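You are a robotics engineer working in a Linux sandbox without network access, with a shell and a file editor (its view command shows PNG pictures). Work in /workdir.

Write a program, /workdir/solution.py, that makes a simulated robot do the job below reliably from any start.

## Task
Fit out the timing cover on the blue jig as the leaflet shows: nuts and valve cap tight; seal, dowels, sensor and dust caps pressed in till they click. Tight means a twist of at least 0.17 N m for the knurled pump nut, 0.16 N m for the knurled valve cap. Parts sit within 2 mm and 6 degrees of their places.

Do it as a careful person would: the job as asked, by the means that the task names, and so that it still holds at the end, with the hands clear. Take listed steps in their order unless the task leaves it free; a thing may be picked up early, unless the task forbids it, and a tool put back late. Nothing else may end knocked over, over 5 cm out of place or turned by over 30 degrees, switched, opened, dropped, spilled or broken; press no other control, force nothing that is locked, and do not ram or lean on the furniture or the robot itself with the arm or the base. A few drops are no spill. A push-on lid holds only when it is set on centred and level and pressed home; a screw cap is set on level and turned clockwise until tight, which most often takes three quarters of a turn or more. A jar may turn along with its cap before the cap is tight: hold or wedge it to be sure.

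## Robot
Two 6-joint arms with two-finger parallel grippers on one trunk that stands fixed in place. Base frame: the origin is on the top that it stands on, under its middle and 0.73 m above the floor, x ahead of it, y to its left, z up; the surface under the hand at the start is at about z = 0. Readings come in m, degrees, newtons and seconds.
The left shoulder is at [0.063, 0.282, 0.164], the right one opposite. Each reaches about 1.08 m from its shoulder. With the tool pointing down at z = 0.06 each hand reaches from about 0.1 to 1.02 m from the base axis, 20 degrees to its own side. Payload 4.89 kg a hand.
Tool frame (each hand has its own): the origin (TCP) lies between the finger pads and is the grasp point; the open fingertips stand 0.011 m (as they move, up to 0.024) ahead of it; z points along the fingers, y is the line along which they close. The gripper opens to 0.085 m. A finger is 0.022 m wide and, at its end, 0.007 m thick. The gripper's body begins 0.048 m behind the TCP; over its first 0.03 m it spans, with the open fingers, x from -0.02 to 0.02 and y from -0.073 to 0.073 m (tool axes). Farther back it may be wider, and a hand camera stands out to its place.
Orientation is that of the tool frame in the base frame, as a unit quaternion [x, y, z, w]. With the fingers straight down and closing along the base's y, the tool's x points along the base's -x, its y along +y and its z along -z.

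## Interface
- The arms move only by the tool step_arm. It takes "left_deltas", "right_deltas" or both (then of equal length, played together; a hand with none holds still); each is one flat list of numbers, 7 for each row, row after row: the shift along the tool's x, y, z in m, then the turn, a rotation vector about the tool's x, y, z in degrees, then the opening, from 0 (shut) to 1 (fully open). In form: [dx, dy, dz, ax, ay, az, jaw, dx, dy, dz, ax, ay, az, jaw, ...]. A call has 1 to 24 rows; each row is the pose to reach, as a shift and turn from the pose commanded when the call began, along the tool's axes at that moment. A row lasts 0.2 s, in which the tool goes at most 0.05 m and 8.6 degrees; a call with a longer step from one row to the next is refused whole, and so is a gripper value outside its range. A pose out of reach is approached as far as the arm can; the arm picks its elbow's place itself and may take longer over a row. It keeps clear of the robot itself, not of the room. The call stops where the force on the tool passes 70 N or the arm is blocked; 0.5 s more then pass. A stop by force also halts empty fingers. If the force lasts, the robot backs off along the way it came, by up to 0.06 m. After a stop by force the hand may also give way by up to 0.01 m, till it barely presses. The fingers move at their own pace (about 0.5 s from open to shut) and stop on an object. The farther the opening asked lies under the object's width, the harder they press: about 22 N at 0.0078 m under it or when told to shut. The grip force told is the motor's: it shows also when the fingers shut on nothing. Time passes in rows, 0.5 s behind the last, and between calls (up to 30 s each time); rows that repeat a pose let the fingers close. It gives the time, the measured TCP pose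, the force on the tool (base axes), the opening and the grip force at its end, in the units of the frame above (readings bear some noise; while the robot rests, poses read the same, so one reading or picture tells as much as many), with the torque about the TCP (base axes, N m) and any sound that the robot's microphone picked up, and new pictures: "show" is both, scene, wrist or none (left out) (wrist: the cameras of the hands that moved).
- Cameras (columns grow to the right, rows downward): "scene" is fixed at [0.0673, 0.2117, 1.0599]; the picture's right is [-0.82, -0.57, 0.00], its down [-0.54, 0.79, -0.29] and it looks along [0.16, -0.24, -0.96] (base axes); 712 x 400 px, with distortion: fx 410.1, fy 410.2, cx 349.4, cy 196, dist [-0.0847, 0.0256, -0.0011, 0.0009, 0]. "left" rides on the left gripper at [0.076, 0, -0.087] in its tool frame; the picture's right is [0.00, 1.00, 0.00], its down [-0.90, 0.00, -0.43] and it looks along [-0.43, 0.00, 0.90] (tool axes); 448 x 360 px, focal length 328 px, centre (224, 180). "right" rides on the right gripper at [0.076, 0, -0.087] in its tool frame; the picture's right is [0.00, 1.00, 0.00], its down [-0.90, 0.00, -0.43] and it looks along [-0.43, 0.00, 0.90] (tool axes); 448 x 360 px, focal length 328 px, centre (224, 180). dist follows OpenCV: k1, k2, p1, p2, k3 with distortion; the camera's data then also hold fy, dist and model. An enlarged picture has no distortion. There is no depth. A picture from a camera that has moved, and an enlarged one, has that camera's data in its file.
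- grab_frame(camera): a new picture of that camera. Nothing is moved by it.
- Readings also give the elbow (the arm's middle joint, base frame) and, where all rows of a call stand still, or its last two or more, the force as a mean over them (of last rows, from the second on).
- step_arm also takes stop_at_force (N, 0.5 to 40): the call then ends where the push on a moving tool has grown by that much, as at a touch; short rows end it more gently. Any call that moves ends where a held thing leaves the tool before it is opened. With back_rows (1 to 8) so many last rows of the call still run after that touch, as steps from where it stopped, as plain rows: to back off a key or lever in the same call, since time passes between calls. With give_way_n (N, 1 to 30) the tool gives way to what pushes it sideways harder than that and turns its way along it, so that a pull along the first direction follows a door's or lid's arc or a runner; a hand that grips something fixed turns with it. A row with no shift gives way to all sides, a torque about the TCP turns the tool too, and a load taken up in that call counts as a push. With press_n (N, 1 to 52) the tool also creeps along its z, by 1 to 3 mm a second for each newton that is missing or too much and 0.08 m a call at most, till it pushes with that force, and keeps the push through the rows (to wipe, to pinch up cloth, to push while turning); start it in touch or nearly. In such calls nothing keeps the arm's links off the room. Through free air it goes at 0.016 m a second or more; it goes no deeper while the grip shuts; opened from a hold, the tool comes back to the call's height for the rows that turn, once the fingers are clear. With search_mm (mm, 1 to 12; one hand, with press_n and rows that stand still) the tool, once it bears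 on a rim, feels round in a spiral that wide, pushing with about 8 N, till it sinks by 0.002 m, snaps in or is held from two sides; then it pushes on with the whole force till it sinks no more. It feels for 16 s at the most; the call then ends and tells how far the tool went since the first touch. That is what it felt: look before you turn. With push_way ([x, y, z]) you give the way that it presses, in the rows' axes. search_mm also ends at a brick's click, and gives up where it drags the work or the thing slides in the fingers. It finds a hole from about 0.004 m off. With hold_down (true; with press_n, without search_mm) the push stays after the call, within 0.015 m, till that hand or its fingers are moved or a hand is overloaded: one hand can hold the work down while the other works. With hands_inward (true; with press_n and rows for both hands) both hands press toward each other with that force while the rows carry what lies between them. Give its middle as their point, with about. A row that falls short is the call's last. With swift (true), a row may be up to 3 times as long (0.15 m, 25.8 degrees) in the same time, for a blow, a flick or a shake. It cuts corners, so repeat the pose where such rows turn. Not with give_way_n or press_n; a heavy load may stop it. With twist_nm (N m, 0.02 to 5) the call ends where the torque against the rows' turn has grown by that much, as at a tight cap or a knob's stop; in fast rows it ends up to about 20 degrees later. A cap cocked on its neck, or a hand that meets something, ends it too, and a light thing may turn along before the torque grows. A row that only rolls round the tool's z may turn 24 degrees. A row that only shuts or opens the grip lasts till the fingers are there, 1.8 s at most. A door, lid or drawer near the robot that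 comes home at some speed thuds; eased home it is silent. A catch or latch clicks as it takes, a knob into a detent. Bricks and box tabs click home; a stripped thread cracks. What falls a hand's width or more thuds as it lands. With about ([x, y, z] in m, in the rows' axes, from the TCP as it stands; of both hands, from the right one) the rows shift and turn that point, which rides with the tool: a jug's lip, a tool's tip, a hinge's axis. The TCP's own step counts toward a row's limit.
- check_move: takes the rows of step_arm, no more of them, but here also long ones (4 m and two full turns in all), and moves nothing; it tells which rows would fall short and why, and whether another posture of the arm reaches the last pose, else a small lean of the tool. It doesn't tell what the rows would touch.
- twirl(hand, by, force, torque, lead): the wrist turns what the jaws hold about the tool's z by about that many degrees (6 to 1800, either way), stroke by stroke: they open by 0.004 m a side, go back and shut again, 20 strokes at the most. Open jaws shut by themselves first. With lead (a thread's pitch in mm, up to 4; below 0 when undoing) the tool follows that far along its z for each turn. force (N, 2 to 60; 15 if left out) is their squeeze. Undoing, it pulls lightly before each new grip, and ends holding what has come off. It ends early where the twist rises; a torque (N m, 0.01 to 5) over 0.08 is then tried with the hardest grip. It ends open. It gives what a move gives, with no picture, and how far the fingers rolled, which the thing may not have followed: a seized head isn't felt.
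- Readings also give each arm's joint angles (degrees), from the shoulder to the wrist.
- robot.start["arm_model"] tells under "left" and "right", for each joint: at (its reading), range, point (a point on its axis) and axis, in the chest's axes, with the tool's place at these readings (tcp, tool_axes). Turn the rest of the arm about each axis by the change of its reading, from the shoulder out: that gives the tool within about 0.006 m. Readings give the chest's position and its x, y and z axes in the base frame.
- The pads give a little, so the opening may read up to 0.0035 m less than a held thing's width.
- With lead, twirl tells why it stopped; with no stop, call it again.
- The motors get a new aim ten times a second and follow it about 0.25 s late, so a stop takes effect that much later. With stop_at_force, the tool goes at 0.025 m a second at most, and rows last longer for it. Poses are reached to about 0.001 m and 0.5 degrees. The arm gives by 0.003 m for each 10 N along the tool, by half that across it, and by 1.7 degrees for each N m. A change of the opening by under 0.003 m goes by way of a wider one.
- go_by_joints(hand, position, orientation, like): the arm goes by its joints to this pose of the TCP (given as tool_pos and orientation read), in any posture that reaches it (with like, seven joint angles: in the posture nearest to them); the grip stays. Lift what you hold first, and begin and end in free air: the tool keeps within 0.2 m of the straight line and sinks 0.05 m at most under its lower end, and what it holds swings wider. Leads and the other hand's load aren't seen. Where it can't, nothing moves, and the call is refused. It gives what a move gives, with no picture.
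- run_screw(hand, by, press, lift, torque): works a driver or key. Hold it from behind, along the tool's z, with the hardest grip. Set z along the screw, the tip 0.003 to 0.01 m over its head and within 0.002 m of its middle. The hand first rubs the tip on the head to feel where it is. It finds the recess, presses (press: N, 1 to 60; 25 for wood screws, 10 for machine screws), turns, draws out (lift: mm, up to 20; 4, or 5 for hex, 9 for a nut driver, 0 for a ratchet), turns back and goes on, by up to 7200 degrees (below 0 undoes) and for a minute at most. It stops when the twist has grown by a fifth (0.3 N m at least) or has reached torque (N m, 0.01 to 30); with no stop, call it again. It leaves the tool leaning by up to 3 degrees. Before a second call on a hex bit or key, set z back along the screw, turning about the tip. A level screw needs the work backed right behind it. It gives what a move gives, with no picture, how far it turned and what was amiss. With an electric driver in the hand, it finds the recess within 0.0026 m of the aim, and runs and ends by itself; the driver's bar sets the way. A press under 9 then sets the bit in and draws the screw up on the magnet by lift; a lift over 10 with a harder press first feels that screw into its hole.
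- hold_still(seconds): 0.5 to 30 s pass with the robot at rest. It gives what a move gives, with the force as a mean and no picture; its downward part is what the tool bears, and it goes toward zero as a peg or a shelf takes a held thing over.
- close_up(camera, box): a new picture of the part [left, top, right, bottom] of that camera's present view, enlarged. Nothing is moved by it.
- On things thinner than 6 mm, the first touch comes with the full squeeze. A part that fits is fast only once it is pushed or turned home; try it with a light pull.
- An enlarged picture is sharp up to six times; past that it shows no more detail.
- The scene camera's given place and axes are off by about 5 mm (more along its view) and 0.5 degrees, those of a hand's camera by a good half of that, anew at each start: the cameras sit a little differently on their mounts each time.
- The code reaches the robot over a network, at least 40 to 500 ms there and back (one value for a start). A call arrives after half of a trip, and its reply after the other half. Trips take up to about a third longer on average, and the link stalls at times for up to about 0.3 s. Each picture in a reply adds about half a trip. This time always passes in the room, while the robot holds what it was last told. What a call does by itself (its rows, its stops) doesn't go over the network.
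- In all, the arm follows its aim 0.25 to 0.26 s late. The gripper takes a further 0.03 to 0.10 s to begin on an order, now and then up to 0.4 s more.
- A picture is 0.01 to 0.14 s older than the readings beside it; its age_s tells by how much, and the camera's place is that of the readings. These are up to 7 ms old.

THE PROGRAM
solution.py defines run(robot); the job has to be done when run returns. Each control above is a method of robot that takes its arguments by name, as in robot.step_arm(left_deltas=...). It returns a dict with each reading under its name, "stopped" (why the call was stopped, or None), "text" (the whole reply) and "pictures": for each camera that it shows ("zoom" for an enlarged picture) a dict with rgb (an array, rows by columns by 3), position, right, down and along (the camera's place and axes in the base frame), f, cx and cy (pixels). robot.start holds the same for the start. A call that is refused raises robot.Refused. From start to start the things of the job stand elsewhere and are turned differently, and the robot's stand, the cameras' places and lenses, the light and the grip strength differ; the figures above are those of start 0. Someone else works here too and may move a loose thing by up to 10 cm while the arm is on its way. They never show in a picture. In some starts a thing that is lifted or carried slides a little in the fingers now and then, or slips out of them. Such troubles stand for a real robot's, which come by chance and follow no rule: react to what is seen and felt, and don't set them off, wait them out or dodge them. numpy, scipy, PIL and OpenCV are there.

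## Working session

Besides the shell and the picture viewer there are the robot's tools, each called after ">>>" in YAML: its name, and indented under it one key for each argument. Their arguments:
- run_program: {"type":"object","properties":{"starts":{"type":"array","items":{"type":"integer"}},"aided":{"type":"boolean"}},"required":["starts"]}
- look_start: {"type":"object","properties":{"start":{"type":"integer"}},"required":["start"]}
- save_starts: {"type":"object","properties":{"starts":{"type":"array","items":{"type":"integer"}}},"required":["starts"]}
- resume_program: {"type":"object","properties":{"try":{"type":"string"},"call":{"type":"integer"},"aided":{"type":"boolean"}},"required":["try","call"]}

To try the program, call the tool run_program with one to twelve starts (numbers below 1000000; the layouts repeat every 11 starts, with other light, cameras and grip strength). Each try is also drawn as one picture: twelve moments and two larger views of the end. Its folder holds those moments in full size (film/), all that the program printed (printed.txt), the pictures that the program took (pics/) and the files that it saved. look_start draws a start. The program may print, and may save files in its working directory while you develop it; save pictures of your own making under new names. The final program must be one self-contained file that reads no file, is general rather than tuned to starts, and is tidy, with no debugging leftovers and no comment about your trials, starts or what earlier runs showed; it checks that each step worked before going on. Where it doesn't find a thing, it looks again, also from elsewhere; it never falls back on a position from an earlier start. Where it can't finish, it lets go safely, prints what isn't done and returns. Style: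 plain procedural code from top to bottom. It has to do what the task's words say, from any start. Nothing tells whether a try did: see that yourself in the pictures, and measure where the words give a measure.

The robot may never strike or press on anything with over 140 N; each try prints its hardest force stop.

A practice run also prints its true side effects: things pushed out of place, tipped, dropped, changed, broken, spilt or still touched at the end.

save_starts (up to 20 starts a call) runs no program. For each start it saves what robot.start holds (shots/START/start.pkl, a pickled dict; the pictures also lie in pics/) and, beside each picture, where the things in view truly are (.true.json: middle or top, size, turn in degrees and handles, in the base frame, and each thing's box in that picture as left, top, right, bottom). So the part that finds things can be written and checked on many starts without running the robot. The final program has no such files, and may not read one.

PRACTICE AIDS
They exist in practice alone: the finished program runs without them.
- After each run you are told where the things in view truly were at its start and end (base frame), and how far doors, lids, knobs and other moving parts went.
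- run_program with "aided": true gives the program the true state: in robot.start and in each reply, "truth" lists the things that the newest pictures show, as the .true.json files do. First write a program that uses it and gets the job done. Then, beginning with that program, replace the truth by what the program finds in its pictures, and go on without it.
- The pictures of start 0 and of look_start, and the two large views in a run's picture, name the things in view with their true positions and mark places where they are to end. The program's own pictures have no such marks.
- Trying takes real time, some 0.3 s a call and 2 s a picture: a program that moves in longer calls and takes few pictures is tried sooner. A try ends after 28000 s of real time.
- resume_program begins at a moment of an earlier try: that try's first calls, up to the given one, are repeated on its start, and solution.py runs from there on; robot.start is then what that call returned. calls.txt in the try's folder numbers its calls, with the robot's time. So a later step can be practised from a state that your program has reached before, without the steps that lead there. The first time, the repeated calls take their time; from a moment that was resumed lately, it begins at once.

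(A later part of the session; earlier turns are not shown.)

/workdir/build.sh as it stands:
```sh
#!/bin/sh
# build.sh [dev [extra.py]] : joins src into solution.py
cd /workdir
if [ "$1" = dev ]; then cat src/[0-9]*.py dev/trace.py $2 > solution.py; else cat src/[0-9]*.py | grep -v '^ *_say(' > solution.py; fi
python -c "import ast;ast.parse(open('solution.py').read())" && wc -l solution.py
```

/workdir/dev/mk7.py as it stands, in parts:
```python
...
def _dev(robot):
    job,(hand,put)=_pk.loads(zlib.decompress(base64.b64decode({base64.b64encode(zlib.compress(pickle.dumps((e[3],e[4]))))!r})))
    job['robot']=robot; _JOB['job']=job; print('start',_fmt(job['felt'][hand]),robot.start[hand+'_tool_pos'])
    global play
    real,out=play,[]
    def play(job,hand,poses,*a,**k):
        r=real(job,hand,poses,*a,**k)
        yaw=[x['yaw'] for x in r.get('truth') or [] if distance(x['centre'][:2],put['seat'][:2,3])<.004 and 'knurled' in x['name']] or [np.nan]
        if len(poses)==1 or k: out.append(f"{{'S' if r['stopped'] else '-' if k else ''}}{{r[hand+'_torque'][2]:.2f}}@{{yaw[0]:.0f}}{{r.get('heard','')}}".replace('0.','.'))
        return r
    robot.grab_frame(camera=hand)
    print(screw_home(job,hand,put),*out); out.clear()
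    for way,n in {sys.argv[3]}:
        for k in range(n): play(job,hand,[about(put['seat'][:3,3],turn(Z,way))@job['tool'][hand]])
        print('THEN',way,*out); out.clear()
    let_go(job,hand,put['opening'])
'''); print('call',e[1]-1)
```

```bash
cd /workdir; sed -n 1,204p src/55_handling.py; cat src/60_job.py
```

```text
# ----------------------------------------------------------------------------------------------------- handling

def over(job, hand, tool, way=Z):
    """The nearest pose in free air that lies some way up from a pose."""
    points = moved(tool, riding_points(job, hand))
    rises = (rise for rise in np.arange(5, 150, 4) * MM if gap_under(job["airspace"], points + rise * way) > MM)
    return shift(next(rises, 0.15) * way) @ tool


def approach(job, options):
    """Brings a hand to hover at the first of some stances that the robot accepts; gives that stance, or None."""
    patience = len(job["refused"]) + 8
    for stance in options:
        hand, hover = stance["hand"], stance["hover"]
        if len(job["refused"]) < patience and not was_refused(job, stance["joints"]):
            job["jaw"][use(job, hand)] = 0 if job["held"][hand] else stance["opening"]
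            entry = max((over(job, hand, hover, way) for way in (Z, -hover[:3, 2])),
                        key=functools.partial(elbow_room, job, hand))
            path = route(job, hand, entry, [hover, stance["tool"]])
            if path:
                return stance if follow(job, hand, path) and not creep(job, hand, hover) else None
            job["refused"].append(stance["joints"])
    return None


def elbow_room(job, hand, tool):
    return min(body_gap(job, hand, tool, riding_points(job, hand)), 4 * BODY_MARGIN)


def withdraw(job, hand, back):
    """Draws the tool back a little and then into free air, upward or along itself; False if something held it."""
    tool, paths = job["tool"][hand], []
    for share, way in [(1, Z)] + [(share, -tool[:3, 2]) for share in (1, 0.3, 0)]:
        clear = shift(share * back) @ tool
        paths.append(straight(tool, clear, 4 * MM) + straight(clear, over(job, hand, clear, way)))
    paths[:2] = sorted(paths[:2], key=lambda path: -elbow_room(job, hand, path[-1]))
    for path in paths:
        if min(elbow_room(job, hand, pose) for pose in path) == 4 * BODY_MARGIN or can_follow(job, hand, path):
            break
    return not play(job, hand, path[:MAX_ROWS], stop_at_force=12)["stopped"]


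def shut(job, hand, tool):
    """Shuts the fingers on a part at a pose of the tool, so that they meet it softly; False if they do not hold it."""
    job["jaw"][hand] = 0
    play(job, hand, [tool] * 4, [job["grip"]["width"] + 3 * MM, job["grip"]["width"] - 1.5 * MM])
    return has_hold(job, hand)


def has_hold(job, hand):
    return job["jaw"][hand] == 0 and abs(job["width"][hand] + MM - job["grip"]["width"]) < 3.5 * MM


def let_go(job, hand, opening):
    """Opens the fingers and draws the hand away from what they held."""
    if job["held"][hand] and not has_hold(job, hand):
        print(f"The {job['held'][hand]['name']} slipped out of the fingers.")
    job["held"][hand] = None
    set_jaw(job, hand, opening)
    withdraw(job, hand, -0.025 * job["tool"][hand][:3, 2])


def pick_up(job, part, plan):
    """From where it hovers, the hand takes a part and lifts it into free air; False if it does not hold it then."""
    hand, name, job["grip"] = plan["hand"], part["name"], plan["grip"]
    middle, radius = middle_of(name, plan["pose"]), shape_of(name)["radius"]
    patches = patches_of([take_view(job, hand, middle, radius + 10 * MM)], middle, radius + 10 * MM, radius / 40)
    pose = fit_pose(name, plan["pose"], patches, job["fixed"], (4, 3, 2, 2),
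                    (plan["pose"], np.diag([1 / MM, 1 / MM, 50 / MM, 3000, 3000, 100])))
    tool = pose @ inverse(plan["pose"]) @ plan["tool"]
    if likeness(name, pose, patches, job["fixed"]) < 0.55 * part["score"]:
        return False
    if not creep(job, hand, tool) and shut(job, hand, tool):
        offset = (inverse(job["felt"][hand]) @ tool)[:3, 3] * (1, 0, 1)
        job["held"][hand] = dict(name=name, pose=shift(offset) @ inverse(tool) @ pose)
        job["loose"] = without(job["loose"], [part])
        chart(job)
        if withdraw(job, hand, 0.02 * Z) and has_hold(job, hand):
            return True
        job["loose"].append(part)
        chart(job)
        if has_hold(job, hand):
            creep(job, hand, tool, 5 * MM, 2)
    if job["width"][hand] > 3 * MM:
        job["refused"].append(plan["joints"])
    let_go(job, hand, plan["opening"])
    return False


def take(job, part, place):
    """Picks a part up by the best plan that the robot accepts; gives that plan, or None if the part is not in hand."""
    for _ in range(3):
        plans = plans_for(job, part, place)
        plan = approach(job, plans)
        if plan:
            return plan if pick_up(job, part, plan) else None
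        if not plans:
            part["hemmed in"] = True
            break
    return None


def put_down(job, plan):
    """Sets the held part down at a bare place; if it has slipped out of the fingers, notes where to look for it."""
    hand, held = plan["hand"], job["held"][plan["hand"]]
    name, grip, put = held["name"], dict(plan["grip"]), None
    if not grip["tilt"]:
        grip["tool"] = inverse(held["pose"])
    for picky, spot in itertools.product((True, False), free_spots(job, hand, name, job["tool"][hand][:3, 3])):
        if has_hold(job, hand) and not put:
            maps = room_maps(job, None)
            puts = bench_stances(job, hand, name, [spot], grip, maps)
            if picky and grip["tilt"] > STEEP:
                puts = with_way_on(job, hand, name, spot, grip, puts, maps)
            put = approach(job, handiest(puts.values(), job["joints"][hand]))
    if has_hold(job, hand):
        tool = job["tool"][hand]
        rest = put["tool"] if put else shift(-gap_under(job["fixed"], moved(tool, riding_points(job, hand))) * Z) @ tool
        creep(job, hand, shift(-8 * MM * Z) @ rest, 14 * MM, 2)
        job["loose"].append(dict(name=name, pose=job["tool"][hand] @ held["pose"], score=1.0))
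        chart(job)
    job["last seen"][name] = job["tool"][hand][:3, 3]
    let_go(job, hand, (put or plan)["opening"])


def check_hold(job, hand):
    """Looks how the held part sits between the fingers and notes it; False if it had better be gripped anew.

    The fingers' pads leave it free to slide, to swing about the line between them and, if round, to turn on its axis.
    One picture tells a round part's tilt poorly, so only half of it is believed: put down so, it stands either way.
    """
    held = job["held"][hand]
    name, radius, plate = held["name"], shape_of(held["name"])["radius"], "holes" in PARTS[held["name"]]
    middle = middle_of(name, job["felt"][hand] @ held["pose"])
    view = take_view(job, hand, middle, radius + 10 * MM)
    coarse, sharp = (patches_of([view], middle, radius + 20 * MM, radius / count) for count in (30, 90))
    (x, y, z), axis = view["tool"][:3, :3].T, (view["tool"] @ held["pose"])[:3, 2]
    firmness = np.zeros((6, 6))
    firmness[:3, :3] = x / MM, 10 * y / MM, 3 * z / MM
    firmness[3:5, 3:] = 300 * np.cross(y, axis), (300 if "azimuths" in PARTS[name] else 6) * axis
    fits = []
    for slide, swung in ((0, 0), (3, 0), (-3, 0), (0, 16), (0, -16)):
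        unmoved = slide == swung == 0
        firmness[5, 3:] = (100 if plate and unmoved else 20) * y
        guess = view["tool"] @ shift(slide * MM * X) @ about(0.018 * Z, turn(Y, swung)) @ held["pose"]
        pose = fit_pose(name, guess, coarse, job["fixed"], (3, 3, 2, 2), (guess, firmness))
        pose = fit_pose(name, pose, sharp, job["fixed"], (5, 4, 3, 2, 2), (guess, firmness))
        fits.append((likeness(name, pose, coarse, job["fixed"]) + 0.17 * unmoved, inverse(view["tool"]) @ pose))
    score, pose = max(fits, key=lambda fit: fit[0])
    _say("hold", score, (middle_of(name, pose) - middle_of(name, held["pose"])) * 1000, np.degrees(rotation_of(pose @ inverse(held["pose"]))))
    if plate and score > PROVEN:
        held["pose"] = pose
        return True
    steady = is_alike(name, pose, held["pose"], 1.8 * MM, 4)
    if score > LIKELY and not steady:
        held["pose"] = nudged(held["pose"], departure(pose, held["pose"]) / 2)
    return steady and score > CHANCE


def push_down(job, hand, force, **options):
    """Presses straight down with a force."""
    play(job, hand, [job["tool"][hand]] * 6, press_n=force, push_way=(-job["tool"][hand][2, :3]).tolist(), **options)


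def set_in(job, hand, put):
    """Lowers the held part into its seat; False if it stays out.

    Where it catches, it is lifted and tried again a little to one side, and then the tool feels round for the way in.
    """
    name, held = job["held"][hand]["name"], job["held"][hand]["pose"]
    part, pose = PARTS[name], put["tool"] @ held
    seated = shift((put["seat"] - pose)[:3, 3]) @ about(pose[:3, 3], swing(pose[:3, 2], Z)) @ put["tool"]
    seated = put["seat"] @ inverse(held) if "holes" in part else seated
    stop = put["drop"] + part["proud"] * MM
    for count in range(part["tries"] + 2):
        goal = shift(moved(turn(Z, 137.5 * count), 0.35 * MM * math.sqrt(count) * X)) @ seated
        creep(job, hand, shift((part["travel"] + 3) * MM * Z) @ goal, force=10 if count else 3)
        creep(job, hand, shift((stop if put["drop"] else stop - 3 * MM) * Z) @ goal, 1.0, 3)
        _say("stop", (job["felt"][hand] - shift(stop * Z) @ seated)[:3, 3] * 1000)
        if count >= part["tries"] and has_hold(job, hand) and (job["felt"][hand] - seated)[2, 3] > stop + SLACK:
            push_down(job, hand, 10, search_mm=3)
            _say("searched", (job["felt"][hand] - shift(stop * Z) @ seated)[:3, 3] * 1000)
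        if not has_hold(job, hand) or (job["felt"][hand] - seated)[2, 3] < stop + SLACK:
            return True
    return False


def nip_up(job, hand, put):
    """Turns a part on in small steps till it is firm or the fingers slide round it; gives the most twist that it bore.

    A stop by twist would not do for this, as the hand springs back from it and may take the part along.
    """
    start, twist = job["tool"][hand], 0.0
    for angle in range(2, min(put["stroke"], 50) + 1, 2):
        play(job, hand, [about(put["seat"][:3, 3], turn(Z, -angle)) @ start])
        twist = max(twist, job["load"][hand][5])
        if twist > FIRM:
            break
    _say("note nip", angle, twist)
    return twist




# ------------------------------------------------------------------------------------------------------ the job

def new_job(robot):
    """Everything that the program knows, as it is at the start."""
    job = {"robot": robot, "hands": list(HANDS), "tool": {}, "felt": {}, "doubt": {}, "joints": {}, "width": {},
           "load": {}, "heard": [], "jaw": dict.fromkeys(HANDS, FULL_WIDTH), "held": dict.fromkeys(HANDS),
           "lens": {hand: dict(mount=MOUNT, scale=1.0, grey=None) for hand in HANDS},
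           "offsets": {hand: [] for hand in HANDS}, "cover": {}, "boards": None, "airspace": blank_map() + 0.3,
           "grip": None, "loose": [], "fitted": [], "mistaken": [], "last seen": {}, "refused": []}
    noted(job, robot.start)
    for hand in HANDS:
        given_tool(job, hand, robot.start["pictures"][hand])
        track(job, hand, None)
    return job


def get_to_know(job):
    """Finds the jig, and surveys the bench with the hands that can reach it; False if it cannot be made out.

    An empty seat looks somewhat like the part that belongs in it, so sightings there count as mistaken at first.
    """
    job["station"] = find_jig(job)
    if job["station"] is None:
        return False
    job["hands"] = [hand for hand in HANDS if distance(moved(MIRROR[hand], ARM_BASE), job["station"][:3, 3]) < 0.8]
    job["ground"] = ground_map(job["station"], [])
    job["mistaken"] = [dict(name=name, pose=job["station"] @ shift(np.array(place) * MM)) for name, place in STEPS]
    chart(job)
    survey(job, bench_points(job))
    return bool(job["hands"])


def clear_around(job, point, margin, spared):
    """Moves the loose parts within a margin of a point to bare places, all but one; tells whether any was moved."""
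    cleared = False
    for sighting in without(job["loose"], [spared]):
        part = inspect(job, sighting) if covers(sighting, point, margin) else None
        plan = take(job, part, None) if part else None
        if plan:
            put_down(job, plan)
            cleared = True
    return cleared


def fit_step(job, name, place):
    """Fits one part, finding and gripping it anew as often as need be; False if that does not succeed."""
    job["refused"], seat, carried, dead_ends = [], moved(job["station"], np.array(place) * MM), 0, 0
    for _ in range(14):
        clear_around(job, seat, shape_of(name)["radius"], None)
        part = find(job, name)
        if not part:
            break
        plan = take(job, part, place)
        if plan and "seat" in plan["puts"][0]:
            carried += 1
            if install(job, plan, fussy=carried % 3 > 0):
                return True
        if plan and job["held"][plan["hand"]]:
            put_down(job, plan)
        if "hemmed in" in part and not any(clear_around(job, point, 0.06, part)
                                           for point in (middle_of(name, part["pose"]), seat)):
            job["loose"], job["refused"], dead_ends = without(job["loose"], [part]), [], dead_ends + 1
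            job["mistaken"].append(part)
            job["last seen"][name] = part["pose"][:3, 3]
            if dead_ends == 3:
                break
    return False


def out_of_place(job):
    """Takes a last look at the fitted parts that no later one covers; gives the names of those that it misses."""
    fitted, views, names = job["fitted"], [], []
    tops = [moved(part["pose"], level_points(circle(0, 0, 15, 10), shape_of(part["name"])["height"] / MM))
            for part in fitted]
    if tops:
        sweep(job, nearest_hands(job, job["station"][:3, 3])[0], np.vstack(tops), views)
    for k, part in enumerate(fitted):
        name, pose, radius = part["name"], part["pose"], shape_of(part["name"])["radius"]
        if not any(distance(pose[:2, 3], later["pose"][:2, 3]) < 5 * MM for later in fitted[k + 1:]):
            heights = with_parts(job["ground"], without(fitted, [part]))
            patches = patches_of(views, middle_of(name, pose), radius + 20 * MM, radius / 25)
            _say("note last", name.split()[-1], np.round([likeness(name, pose, [patch], heights) for patch in patches], 2).tolist().__repr__())
            if not any(likeness(name, pose, [patch], heights) > LIKELY for patch in patches):
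                names.append(name)
    return names


def run(robot):
    job = new_job(robot)
    if get_to_know(job):
        for name, place in STEPS:
            if not fit_step(job, name, place):
                break
    undone = out_of_place(job) + still_needed(job)
    for hand in HANDS:
        park(job, hand)
    print("Not done: " + ", ".join(undone) if undone else "The timing cover is fitted out.")
```

```bash
cd /workdir/dev; sed -i "s/    let_go(job,hand,put\['opening'\])/    set_jaw(job,hand,put['opening'])/" mk7.py; python mk7.py 019_start408 0 "((2,20),(-2,45))"; cd ..; ./build.sh dev dev/x7.py
```

```text
call 314
2228 solution.py
```

>>> resume_program:
  try: "019_start408"
  call: 314
  aided: true

```text
start 408: the program ran to its end; ended at 806 s after 143 calls; force stops 0; side effects: none; picture: runs/021_start408/film.png
truly, at the start (base frame, m): pump liner middle [0.466, 0.287, 0.018], turned 171.0 degrees; pump rotor middle [0.335, 0.118, 0.037], turned -24.0 degrees; pump flange middle [0.357, 0.246, 0.024], turned -23.0 degrees; chain guide middle [0.195, 0.613, 0.019], turned -31.0 degrees; valve piston middle [0.176, 0.164, 0.021], turned 120.0 degrees; valve spring middle [0.229, 0.087, 0.014], turned 142.0 degrees; crank seal middle [0.441, 0.877, 0.03], turned 154.0 degrees; crank sensor middle [0.346, 0.967, 0.022], turned 13.0 degrees; knurled valve cap middle [0.516, 0.136, 0.013], turned -157.0 degrees; blued dowel middle [0.066, 0.675, 0.013], turned 27.0 degrees; blued dowel middle [0.081, 0.619, 0.013], turned -45.0 degrees; dust cap middle [0.564, 0.816, 0.011], turned 82.0 degrees; dust cap middle [0.109, 0.83, 0.011], turned 175.0 degrees; knurled pump nut middle [0.146, 0.243, 0.013], turned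 14.0 degrees; knurled pump nut middle [0.408, 0.052, 0.013], turned 102.0 degrees; nylon finger pad middle [0.398, -0.09, 0.026], turned 90.0 degrees
truly, at the end (base frame, m): pump rotor middle [0.349, 0.366, 0.047], turned 30.0 degrees; pump flange middle [0.358, 0.371, 0.052], turned -90.0 degrees; valve piston middle [0.176, 0.164, 0.021], turned 120.0 degrees; valve spring middle [0.229, 0.087, 0.014], turned 142.0 degrees; crank seal middle [0.349, 0.507, 0.046], turned 131.0 degrees; crank sensor middle [0.346, 0.967, 0.022], turned 13.0 degrees; knurled valve cap middle [0.516, 0.136, 0.013], turned -157.0 degrees; dust cap middle [0.564, 0.816, 0.011], turned 82.0 degrees; dust cap middle [0.109, 0.83, 0.011], turned 175.0 degrees; knurled pump nut middle [0.396, 0.362, 0.061], turned -160.0 degrees; knurled pump nut middle [0.408, 0.052, 0.013], turned 102.0 degrees; parts board middle [0.338, 0.18, 0.008], turned -90.0 degrees; leaflet middle [0.637, 0.49, 0.133], turned -90.0 degrees; parts board middle [0.338, -0.635, 0.008], turned -90.0 degrees; parts board middle [0.338, 0.8, 0.008], turned -90.0 degrees
start [395.4, 362.2, 88.7, 179.9] [0.3956, 0.3619, 0.0888]
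True --.02@87 --.02@-48 -.04@178 -.01@42 -.00@-93 --.04@132 -.00@-3 -.05@-137 -.01@87 -.01@-48 -.07@177 -.01@42 --.05@-93 -.05@132 --.01@-2 -.07@-138 S-.16@-151 .16@-151 .13@-151 .11@-151 .05@-151 .05@-151 .06@-151 .04@-151 .02@-151 -.01@-151 -.04@-151 -.07@-151 -.09@-151 -.08@-151 .08@-151 .17@-151 .21@-153 .28@-154 .23@-156 .26@-156 .22@-156 .12@-157 .18@-157 .19@-157 .14@-157 .16@-157
THEN 2 -.03@-157 -.03@-157 .04@-157 -.01@-157 .00@-157 .17@-157 -.11@-157 -.22@-157 -.20@-156 -.07@-155 -.23@-153 -.19@-151 -.06@-149 -.14@-147 -.17@-145 -.07@-143 -.09@-141 -.08@-139 -.06@-137 -.06@-134
THEN -2 .08@-135 .07@-137 .08@-139 .08@-140 .07@-143 .14@-144 .13@-146 .16@-148 .18@-150 .23@-152 .20@-153 .22@-155 .27@-156 .25@-157 .29@-157 .23@-157 .19@-157 .21@-157 .14@-158 .14@-158 .17@-158 .12@-158 .14@-158 .12@-158 .08@-158 .08@-158 .04@-158 .00@-158 .01@-158 -.04@-158 -.10@-158 -.08@-158 -.06@-158 -.09@-158 .12@-158 .24@-158 .32@-159 .24@-159 .22@-159 .24@-159 .21@-160 .20@-160 .19@-160 .10@-160 .11@-160
```

```bash
cd /workdir; cat src/20_motion.py src/50_planning.py
```

```text
# ---------------------------------------------------------------------------------------------------- the arms

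@functools.cache
def link_balls():
    """Balls that enclose an arm: how far each lies along every link, its radius, and the link that it is on."""
    balls = []
    for link, (length, before, beyond, radius) in enumerate(LINKS):
        for along in np.linspace(-before, length + beyond, math.ceil((before + length + beyond) / 0.045) + 1):
            balls.append(np.r_[LINKS[:link, 0], along, np.zeros(len(LINKS) - link - 1), radius, link])
    return np.array(balls)


def arm_at(hand, joints):
    """The tool's pose at some joint angles, and the arm as balls (x, y, z, radius, link)."""
    ahead = np.array([math.cos(joints[0]), math.sin(joints[0]), 0])
    aside = np.array([-ahead[1], ahead[0], 0])
    upper, fore, wrist, under = (math.sin(angle) * ahead + math.cos(angle) * Z
                                 for angle in np.cumsum([joints[1], joints[2], math.pi / 2 - joints[3], math.pi / 2]))
    z = math.sin(joints[4]) * under + math.cos(joints[4]) * aside
    across = math.cos(joints[4]) * under - math.sin(joints[4]) * aside
    x = -math.cos(joints[5]) * wrist - math.sin(joints[5]) * across
    y = math.sin(joints[5]) * wrist - math.cos(joints[5]) * across
    runs = np.array([Z, aside, upper, -aside, fore, aside, wrist, z])
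    tool = np.eye(4)
    tool[:3] = np.column_stack([x, y, z, ARM_BASE + LINKS[:, 0] @ runs])
    centres = moved(MIRROR[hand], ARM_BASE + link_balls()[:, :-2] @ runs)
    return MIRROR[hand] @ tool @ MIRROR[hand], np.hstack([centres, link_balls()[:, -2:]])


def joints_for(hand, tool):
    """The joint angles that put the tool at a pose, elbow up; None where it is out of reach."""
    height, inward, upper, outward, fore, aside, wrist, length = LINKS[:, 0]
    x, _, z, place = (MIRROR[hand] @ tool @ MIRROR[hand])[:3].T
    centre = place - length * z - ARM_BASE - height * Z
    sine = (inward - outward + aside) / max(math.hypot(*centre[:2]), MM)
    if sine > 0.93:
        return None
    heading = math.atan2(centre[1], centre[0]) - math.asin(sine)
    ahead = np.array([math.cos(heading), math.sin(heading), 0])
    dip = math.atan2(-z @ ahead, -z[2])
    run = math.cos(dip) * ahead - math.sin(dip) * Z
    out, up = (centre - wrist * run) @ ahead, centre[2] - wrist * run[2]
    cosine = (out ** 2 + up ** 2 - upper ** 2 - fore ** 2) / (2 * upper * fore)
    if abs(cosine) > 1:
        return None
    elbow = math.acos(cosine)
    shoulder = math.atan2(out, up) - math.atan2(fore * math.sin(elbow), upper + fore * cosine)
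    return np.array([heading, shoulder, elbow, (shoulder + elbow - dip + 1.3) % (2 * math.pi) - 1.3,
                     math.acos(np.clip(z[1] * ahead[0] - z[0] * ahead[1], -1, 1)),
                     math.atan2(np.linalg.det([run, z, x]), -run @ x)])


def tips_ahead(width):
    """How far the fingertips stand ahead of the tool's origin at an opening."""
    return math.sqrt(0.057 ** 2 - (width / 2 - 0.006) ** 2) - 0.033


def finger_boxes(width):
    """The fingers as boxes in the tool's frame, from the tips back."""
    pad, tips = width / 2, tips_ahead(width)
    return [((-half, half), (side * pad, side * (pad + thickness)), (tips - far, tips - near))
            for half, thickness, near, far in FINGER for side in (1, -1)]


@functools.cache
def hand_points(width):
    """Points all over the gripper and its camera, in the tool's frame; they lie closest on the fingers' ends."""
    clouds = []
    for k, box in enumerate(finger_boxes(width) + HAND_BOXES):
        spacing = (2.5 if k < 2 else 4 if k < 4 else 14) * MM
        grid = np.stack(np.meshgrid(*[np.linspace(a, b, math.ceil(abs(b - a) / spacing) + 1) for a, b in box]), -1)
        clouds.append(grid[~ndimage.binary_erosion(np.ones(grid.shape[:3]))])
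    return np.vstack(clouds)


def other_hand(hand):
    return HANDS[1 - HANDS.index(hand)]


def body_beside(job, hand):
    """The robot without one arm, as balls."""
    tool, balls = arm_at(other_hand(hand), job["joints"][other_hand(hand)])
    gripper = [np.r_[moved(tool, -back * Z), radius] for back, radius in ((0.1, 0.11), (0.02, 0.08))]
    return np.vstack([POST, balls[:, :4], gripper])


def in_range(joints):
    return joints is not None and (joints > JOINT_RANGE[:, 0]).all() and (joints < JOINT_RANGE[:, 1]).all()


def body_gap(job, hand, tool, points):
    """How near the arm at a pose, and points that ride with the tool, come to the robot itself; 0 if out of reach."""
    joints = joints_for(hand, tool)
    if not in_range(joints):
        return 0.0
    arm, body = arm_at(hand, joints)[1], body_beside(job, hand)
    riding = np.column_stack([moved(tool, points[::5]), np.full(len(points[::5]), 0.01)])
    pairs = [(arm, body), (riding, body), (riding, arm[arm[:, 4] <= 4]), (arm[arm[:, 4] >= 5], arm[arm[:, 4] <= 2])]
    return min((cdist(a[:, :3], b[:, :3]) - a[:, 3:4] - b[:, 3]).min() for a, b in pairs)


def is_clear(job, hand, tool, points, heights, margin=BODY_MARGIN):
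    """Whether the arm can stand at a pose with nothing of it, or of the points, in the height map or the robot."""
    if gap_under(heights, moved(tool, points)) < 0 or body_gap(job, hand, tool, points) < margin:
        return False
    arm = arm_at(hand, joints_for(hand, tool))[1]
    arm = arm[arm[:, 4] >= 3][:-1]
    skin = unit(np.vstack([-Z, level_points(circle(0, 0, 1, 6), 0), level_points(circle(0, 0, 1, 6), -1)]))
    return gap_under(job["airspace"], arm[:, None, :3] + arm[:, None, 3:4] * skin) > 0


# ------------------------------------------------------------------------------------------------------- moving

def call(job, control, **arguments):
    """Uses one of the robot's controls and takes note of the readings that it gives."""
    try:
        reply = noted(job, getattr(job["robot"], control)(**arguments))
    except job["robot"].Refused as refusal:
        return dict(stopped="refused", text=f"would fall short: {refusal}")
    return dict(reply, stopped="out of reach") if "approached as far as" in reply["text"] else reply


def noted(job, reply):
    for hand in HANDS:
        if f"{hand}_tool_pos" in reply:
            attitude = spin(Rotation.from_quat(reply[f"{hand}_orientation"]).as_rotvec())
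            job["felt"][hand] = shift(reply[f"{hand}_tool_pos"]) @ attitude
            job["joints"][hand] = np.radians(np.delete(reply[f"{hand}_joint angles"], 2))
            job["width"][hand] = reply[f"{hand}_gripper_width"]
            job["load"][hand] = np.r_[reply[f"{hand}_contact_force"], reply[f"{hand}_torque"]]
    job["heard"] += re.findall(r"\w+", reply.get("heard", ""))
    return reply


def straight(start, end, step=0.02):
    """Poses along the straight way between two poses, without the first."""
    twist = rotation_of(inverse(start) @ end)
    count = math.ceil(max(distance(start[:3, 3], end[:3, 3]), 0.35 * np.linalg.norm(twist), 1e-6) / step)
    return [shift((end - start)[:3, 3] * k / count) @ start @ spin(twist * k / count) for k in range(1, count + 1)]


def effort(a, b):
    """Roughly the seconds that it takes to go from some joint angles to others."""
    return float(np.linalg.norm((a - b) * (1.6, 1.6, 1.2, 0.8, 1.0, 0.8)))


def by_joints(hand, stops):
    """Poses along the way through some sets of joint angles, without the first."""
    return [arm_at(hand, joints)[0] for a, b in zip(stops, stops[1:])
            for joints in np.linspace(a, b, math.ceil(effort(a, b) / 0.05) + 1)[1:]]


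def rows_for(job, hand, poses):
    """The rows that lead through some poses, with turns that run on past half a circle."""
    rows, back, twist = [], inverse(job["tool"][hand]), np.zeros(3)
    for pose in poses:
        short = np.degrees(rotation_of(back @ pose))
        twist = min(short, short - 360 * unit(short), key=functools.partial(distance, twist))
        rows.append(np.r_[(back @ pose)[:3, 3], twist, job["jaw"][hand] / FULL_WIDTH])
    return np.array(rows)


def can_follow(job, hand, poses):
    """Whether the robot agrees that it can go through some poses."""
    rows = rows_for(job, hand, poses[::-math.ceil(len(poses) / MAX_ROWS)][::-1])
    return "fall short" not in call(job, "check_move", **{f"{hand}_deltas": rows.ravel().tolist()})["text"]


def track(job, hand, told, step=0.0):
    """Keeps track of the pose that the tool is told to take, from which rows count, and about which it trembles.

    The pose as reckoned from the rows, if it can be, is blended with the readings by a Kalman filter.
    """
    felt = job["felt"][hand]
    tremble = 0.35 * MM + 0.04 * step + 0.3 * MM * max(np.linalg.norm(job["load"][hand][:3]) - 1.5, 0)
    noise = np.diag([tremble ** 2] * 3 + [(0.002 + 2 * tremble) ** 2] * 3)
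    if told is None or (departure(felt, told) ** 2 > 30 * np.diag(noise + job["doubt"][hand]) + (4 * MM) ** 2).any():
        job["tool"][hand], job["doubt"][hand] = felt, noise
        return
    lever = np.eye(6)
    lever[:3, 3:] = np.cross((told - job["tool"][hand])[:3, 3], np.eye(3))
    doubt = lever @ job["doubt"][hand] @ lever.T + np.eye(6) * (0.08 * MM) ** 2
    gain = doubt @ inverse(doubt + noise)
    job["tool"][hand], job["doubt"][hand] = nudged(told, gain @ departure(felt, told)), doubt - gain @ doubt


def play(job, hand, poses, jaws=(), **options):
    """Goes through poses in one call, a row for each; the first rows may have openings of their own."""
    rows, felt = rows_for(job, hand, poses), job["felt"][hand]
    rows[:len(jaws), 6] = np.array(jaws) / FULL_WIDTH
    reply = call(job, "step_arm", **{f"{hand}_deltas": rows.ravel().tolist()}, **options)
    poses = [job["tool"][hand]] + poses
    if "press_n" in options or reply["stopped"] and "row's line" not in reply["text"]:
        track(job, hand, None)
    elif reply["stopped"]:
        line = [pose for a, b in zip(poses, poses[1:]) for pose in straight(a, b, 0.2 * MM)]
        track(job, hand, min(line, key=lambda pose: distance(pose[:3, 3], job["felt"][hand][:3, 3])))
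        way = unit((poses[-1] - poses[0])[:3, 3])
        job["doubt"][hand][:3, :3] += np.outer(way, way) * (0.4 * MM) ** 2
    elif np.array_equal(felt, job["felt"][hand]):
        job["tool"][hand] = poses[-1]
    else:
        track(job, hand, poses[-1], distance(poses[-1][:3, 3], poses[-4:][0][:3, 3]) / 2)
    return reply


def creep(job, hand, goal, crawl=0.0, force=4):
    """Goes straight to a pose, slowing to a crawl for the last stretch; tells whether something stopped it."""
    line = straight(job["tool"][hand], goal, 0.1 * MM)
    left, rows = len(line), []
    while left:
        left = max(left - int(np.clip((left - crawl / (0.1 * MM)) / 3, 10, 50)), 0)
        rows.append(line[-1 - left])
    return any(play(job, hand, rows[first:first + MAX_ROWS], stop_at_force=force)["stopped"]
               for first in range(0, len(rows), MAX_ROWS))


def follow(job, hand, path):
    """Goes along a path, easing off at its ends and corners and with a part in hand; False if it was stopped."""
    poses, pace = [job["tool"][hand]], 0.038 if job["held"][hand] else 0.09
    for pose in path:
        poses += straight(poses[-1], pose, 4 * MM)
    moves = np.array([np.r_[(b - a)[:3, 3], 0.35 * rotation_of(b @ inverse(a))] for a, b in zip(poses, poses[1:])])
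    lengths = np.linalg.norm(moves.reshape(-1, 2, 3), axis=2).max(1)
    way = np.r_[0, np.cumsum(lengths)]
    corners = way[np.r_[True, (unit(moves[1:]) * unit(moves[:-1])).sum(1) < 0.8, True]]
    clock = np.r_[0, np.cumsum(lengths / np.minimum(abs(way[1:, None] - corners).min(1) + 0.02, pace))]
    rows = [poses[k] for k in np.searchsorted(clock, np.arange(1, clock[-3:][0]))] + poses[-2:]
    while rows:
        far = np.linalg.norm(rows_for(job, hand, rows[:MAX_ROWS])[:, 3:6], axis=1) > 150
        count = int(far.argmax()) if far.any() else len(far)
        if play(job, hand, rows[:count], swift=pace > 0.04)["stopped"]:
            return False
        rows = rows[count:]
    return True


def riding_points(job, hand):
    """Points on the gripper and on what it holds, in the tool's frame."""
    held = job["held"][hand]
    points = hand_points(round(max(job["width"][hand], job["jaw"][hand]), 3))
    return np.vstack([points, moved(held["pose"], shape_of(held["name"])["surface"][:200])]) if held else points


def ways_out(job, hand, tool, points):
    """Short straight ways from a pose into free air: none at all, upward, backward, or back toward the robot."""
    offsets = [0 * Z, 0.05 * Z, -0.06 * tool[:3, 2], 0.12 * Z, -0.12 * tool[:3, 2], 0.06 * (Z - X), 0.2 * Z]
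    for offset in offsets:
        path = [tool] + straight(tool, shift(offset) @ tool)
        clear = [is_clear(job, hand, pose, points, job["airspace"]) for pose in path]
        if clear[-1] and clear == sorted(clear):
            yield path


def route(job, hand, goal, onward=()):
    """A path through free air to a goal from which the arm can go onward through some poses; None if there is none.

    A joint that has come near its end is first eased back.
    """
    points = riding_points(job, hand)
    if not is_clear(job, hand, goal, points, job["airspace"]):
        return None
    eased = np.clip(job["joints"][hand], *(JOINT_RANGE + (0.02, -0.02)).T)
    easing = by_joints(hand, [job["joints"][hand], eased])
    outs, ins = (list(ways_out(job, hand, pose, points)) for pose in ([job["tool"][hand], *easing][-1], goal))
    plans = []
    for way_out, way_in in itertools.product(outs, ins):
        a, b = joints_for(hand, way_out[-1]), joints_for(hand, way_in[-1])
        high = [np.r_[joints[0], PARKED[1:5], joints[5]] for joints in (a, (a + b) / 2, b)]
        for stops in ([a, b], [a, (a + b + high[1]) / 3, b], [a, high[1], b], [a, high[0], high[2], b]):
            cost = sum(map(effort, stops, stops[1:])) + 0.1 * (len(way_out) + len(way_in))
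            plans.append((cost, way_out[1:], stops, way_in[-2::-1]))
    refusals = 0
    for _, way_out, stops, way_in in sorted(plans, key=lambda plan: plan[0]):
        path, margin = by_joints(hand, stops), (1 + refusals) * BODY_MARGIN
        if refusals < 5 and all(is_clear(job, hand, pose, points, job["airspace"], margin) for pose in path):
            path = easing + way_out + path + way_in + [goal]
            if can_follow(job, hand, path + list(onward)):
                return path
            refusals += 1
    return None


def travel(job, hand, goal):
    """Goes to a pose through free air; False if it did not get there."""
    path = route(job, hand, goal)
    return path is not None and follow(job, hand, path)


def park(job, hand):
    """Swings an arm out to its side, where it is in nobody's way."""
    if effort(job["joints"][hand], PARKED) > 0.1:
        travel(job, hand, arm_at(hand, PARKED)[0])


def set_jaw(job, hand, width):
    job["jaw"][hand] = min(max(width, 0), FULL_WIDTH)
    return play(job, hand, [job["tool"][hand]] * 2)




# ----------------------------------------------------------------------------------------------------- planning

def grips_on(name, band, tips, roll, pitches):
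    """The ways to hold a part by a band, which may be rolled about x; at a pitch of 0 the fingers come from its top.

    Each has the tool's pose in the part's frame, and the tilt at which the hand can then put the part down.
    """
    part, shape = PARTS[name], shape_of(name)
    width, low, high = np.array(band) * MM
    centre = about(shape["middle"], turn(X, roll)) @ shift((low + high) / 2 * Z)
    line = moved(centre, np.linspace(low - high, high - low, 50)[:, None] / 2 * Z)
    for pitch, aside, deeper in itertools.product(pitches, (0, 4, -4, 8, -8), np.arange(-15, 19, 1.5)):
        ends = centre @ turn(Y, pitch) @ DOWN @ shift((aside * MM, 0, (low + high) / 2 + (deeper - tips) * MM))
        x, _, z = moved(inverse(ends), line).T
        contact = ((abs(x) < FINGER[0][0]) & (z < -1.5 * MM * abs(ends[0, 2]))).mean() * (high - low) / MM
        x, y, z = moved(inverse(ends), shape["surface"][:3000]).T
        fouled = ((abs(x) < FINGER[0][0] + MM) & (z < MM) & (abs(y) > width / 2 + 0.7 * MM)).any()
        if contact > 2 and not fouled and z.min() > -FINGER[2][2] and (pitch or deeper <= 0):
            tilts = [tilt for tilt in (0, part.get("rights", 0)) if angle_between(ends[:3, 2], -Z) - tilt < STEEP]
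            cost = 0.3 * max(9 - contact, 0) ** 2 + 0.15 * abs(deeper) + 0.4 * abs(aside)
            yield dict(tool=ends @ shift(-tips_ahead(width) * Z), width=width, pitch=pitch,
                       tilt=min(tilts, default=part.get("lies", 90)), cost=cost + 0.2 * abs(pitch) + 6 * bool(pitch))


@functools.cache
def grips_of(name):
    """The ways to hold a part, the best first. Those by its spare band, or end to end, serve only to move it."""
    part, height = PARTS[name], shape_of(name)["height"] / MM
    half = max(part["band"][0] / 2, 5)
    holds = [(0, part["band"], part["tips"], 0, PITCHES),
             (35, (height, height / 2 - half, height / 2 + half), height / 2 - 4, 90, [0])]
    if "spare" in part:
        holds.append((20, part["spare"], 3, 0, PITCHES))
    return sorted((dict(grip, cost=grip["cost"] + cost, seats=cost == grip["tilt"] == 0)
                   for cost, *hold in holds for grip in grips_on(name, *hold)), key=cost_of)


def cost_of(option):
    return option["cost"]


def handiest(options, joints):
    """Stances with the way to them from some joint angles counted into their cost, the best first."""
    return sorted((dict(stance, cost=stance["cost"] + effort(joints, stance["joints"]) / 2) for stance in options),
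                  key=cost_of)


def was_refused(job, joints):
    return any(effort(joints, other) < 0.2 for other in job["refused"])


def cramping(maps, points):
    """The cost of how near some points come to anything; infinite where they touch."""
    cells = cells_of(points)
    return next((cost for cost, heights in maps if (points[:, 2] > heights[cells] + 0.7 * MM).all()), math.inf)


def stances(job, hand, name, frame, grip, maps):
    """The turns about a frame's z at which the hand can reach in with a grip that is given in that frame."""
    width, found = grip["width"], {}
    closed = hand_points(round(width, 3))
    openings = [(width + 14 * MM, 0), (width + 5 * MM, 3)]
    if PARTS[name].get("polished") and abs(frame[2, 2]) < 0.9:
        openings.append((width + 26 * MM, -1))
    for azimuth in PARTS[name].get("azimuths", range(0, 360, 10)):
        tool = frame @ turn(Z, azimuth) @ grip["tool"]
        lean = angle_between(tool[:3, 2], -Z)
        joints = joints_for(hand, tool) if lean < STEEP else None
        if not in_range(joints) or cramping(maps[-1:], moved(tool, closed)) == math.inf or was_refused(job, joints):
            continue
        costs = {}
        for opening, cost in openings:
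            points = hand_points(round(opening, 3))
            swept = np.vstack([closed] + [points - back * Z for back in (0, 0.01, 0.025, 0.045)])
            costs[opening] = cost + cramping(maps, moved(tool, swept)) + 0.1 * lean
        opening = min(costs, key=costs.get)
        points = hand_points(round(opening, 3))
        if costs[opening] < math.inf and is_clear(job, hand, tool, points, maps[-1][1]):
            found[azimuth] = dict(hand=hand, tool=tool, hover=tool @ shift(-0.045 * Z), joints=joints, opening=opening,
                                  cost=costs[opening] + 0.6 * max(30 - body_gap(job, hand, tool, points) / MM, 0))
    return found


def free_spots(job, hand, name, near):
    """A few bare, flat places, handy for a hand, where a part can be put down."""
    flat = cv2.morphologyEx(with_parts(job["fixed"], job["loose"]), cv2.MORPH_GRADIENT, np.ones((3, 3))) == 0
    points = bench_points(job)
    reach = np.linalg.norm(points - moved(MIRROR[hand], ARM_BASE), axis=1)
    handy = (reach > 0.28) & (reach < 0.7) & (abs(points[:, 0] - 0.35) < 0.18) & (points[:, 2] < 16 * MM)
    room = handy * cv2.distanceTransform(np.uint8(flat), cv2.DIST_L2, 5)[cells_of(points)] * MM
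    roomy = handy & (room >= min(shape_of(name)["radius"] + 30 * MM, room.max() - 5 * MM))
    spots = []
    for point in sorted(points[roomy], key=functools.partial(distance, near)):
        if len(spots) < 5 and all(distance(point, spot) > 0.08 for spot in spots):
            spots.append(point)
    return spots


def seat_of(job, hand, place):
    return job["cover"][hand] @ shift(np.array(place) * MM)


def seat_stances(job, hand, name, place, grip, maps):
    """The stances in which a grip brings a part to its seat, or as near above it as the part may be let go.

    "stroke" tells by how many degrees the hand can go on clockwise round the seat.
    """
    part, seat = PARTS[name], seat_of(job, hand, place)
    for drop in range(0, part["drop"] + 1):
        found = stances(job, hand, name, shift(drop * MM * Z) @ seat, grip, maps)
        for azimuth, stance in found.items():
            stroke = next((more for more in range(0, 150, 10) if (azimuth - more - 10) % 360 not in found), 150)
            stance.update(seat=seat, drop=drop * MM, stroke=stroke,
                          hover=shift((part["travel"] - drop + 8) * MM * Z) @ stance["tool"])
            stance["cost"] += 0.4 * abs(grip["pitch"]) + 0.1 * (150 - stroke) * (part["fix"] == "screw")
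        if part["fix"] == "screw":
            found = {azimuth: stance for azimuth, stance in found.items() if stance["stroke"] > 30}
        if found:
            return found
    return {}


def resting(name, grip):
    """How a grip puts a part down on the origin: upright or, if that takes too much lean, tilted or on its side."""
    attitude = turn(np.cross(grip["tool"][:3, 2], -Z), grip["tilt"])
    points = moved(attitude, shape_of(name)["surface"][:3000])
    return shift(-np.r_[points[:, :2].mean(0), points[:, 2].min()]) @ attitude


def bench_stances(job, hand, name, spots, grip, maps):
    """The stances in which a grip puts a part down at the first of some spots that allows it."""
    for spot in spots:
        found = stances(job, hand, name, shift(spot), dict(grip, tool=resting(name, grip) @ grip["tool"]), maps)
        if found:
            return {azimuth: dict(stance, spot=spot, hover=shift(0.02 * Z) @ stance["tool"])
                    for azimuth, stance in found.items()}
    return {}


def with_way_on(job, hand, name, spot, grip, puts, maps):
    """Those stances for laying a part on its side at a spot from which it can next be stood up, even if it rolls."""
    azimuths = set()
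    for pitch, rolled in itertools.product(PITCHES, range(0, 360, 90)):
        lying = resting(name, grip) @ turn(Z, rolled)
        grips = [dict(other, tool=lying @ other["tool"]) for other in grips_of(name)
                 if other["pitch"] == pitch and other["tilt"] < STEEP]
        for other in grips:
            if moved(other["tool"], hand_points(round(other["width"], 3)))[:, 2].min() > 1.5 * MM:
                azimuths.update(stances(job, hand, name, shift(spot), other, maps))
                break
    leeway = {azimuth: min([50] + [abs(more) for more in range(-40, 41, 10) if (azimuth + more) % 360 not in azimuths])
              for azimuth in puts}
    return {azimuth: dict(put, cost=put["cost"] - 0.2 * leeway[azimuth])
            for azimuth, put in puts.items() if leeway[azimuth] > 20}


def room_maps(job, part):
    """Height maps of all but one part, ever less widened, each with the cost of needing to come that near."""
    heights = with_parts(job["fixed"], without(job["loose"], [part]))
    return [(cost, cv2.dilate(heights, cv2.getStructuringElement(cv2.MORPH_ELLIPSE, (2 * room + 1,) * 2)))
            for room, cost in ((5, 0), (3, 2), (2, 5), (1, 12))]


def least_seating_cost(job, name, place, maps):
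    """The cost of seating a part that can be gripped in any way."""
    least = math.inf
    for grip, hand in itertools.product(grips_of(name), job["hands"]):
        if grip["cost"] + 0.5 * abs(grip["pitch"]) < least and grip["seats"]:
            least = min([least] + [grip["cost"] + stance["cost"]
                                   for stance in seat_stances(job, hand, name, place, grip, maps).values()])
    return least


def plans_for(job, part, place):
    """Stances for taking a part, the best first, each with the stances ("puts") for setting it down from that grip.

    It goes to its place on the cover or, if it has none or is better gripped anew, on to the bench.
    """
    name, maps, joints = part["name"], room_maps(job, part), job["joints"]
    job = dict(job, joints=dict.fromkeys(HANDS, PARKED), loose=without(job["loose"], [part]))
    least, plans, best = least_seating_cost(job, name, place, maps) if place else 0, [], math.inf
    poses = [part["pose"]] + [upended(name, part["pose"])] * PARTS[name].get("reversible", False)
    spots = {hand: free_spots(job, hand, name, part["pose"][:3, 3]) for hand in job["hands"]}
    for grip, hand, pose in itertools.product(grips_of(name), nearest_hands(job, part["pose"][:3, 3]), poses):
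        detour = least + 14 * bool(place) + 25 * (grip["tilt"] > STEEP and pose[2, 2] > -0.5)
        if grip["cost"] + min(0.5 * abs(grip["pitch"]), detour) > best or best <= least + 3:
            continue
        takes = stances(job, hand, name, pose, grip, maps)
        ways = [(0, seat_stances(job, hand, name, place, grip, maps))] if takes and place and grip["seats"] else []
        if takes and grip["cost"] + detour < best:
            ways.append((detour, bench_stances(job, hand, name, spots[hand], grip, maps)))
        for (azimuth, stance), (cost, puts) in itertools.product(takes.items(), ways):
            puts = handiest([put for turned, put in puts.items()
                             if "seat" not in put or (turned - azimuth) % PARTS[name].get("repeat", 10) == 0],
                            stance["joints"])
            if puts:
                cost += grip["cost"] + stance["cost"] + puts[0]["cost"] + 6 * (hand != part["hand"])
                cost += 0.3 * effort(joints[hand], stance["joints"])
                plans.append(dict(stance, grip=grip, pose=pose, puts=puts, cost=cost))
                best = min(best, cost)
    return sorted(plans, key=cost_of)
```

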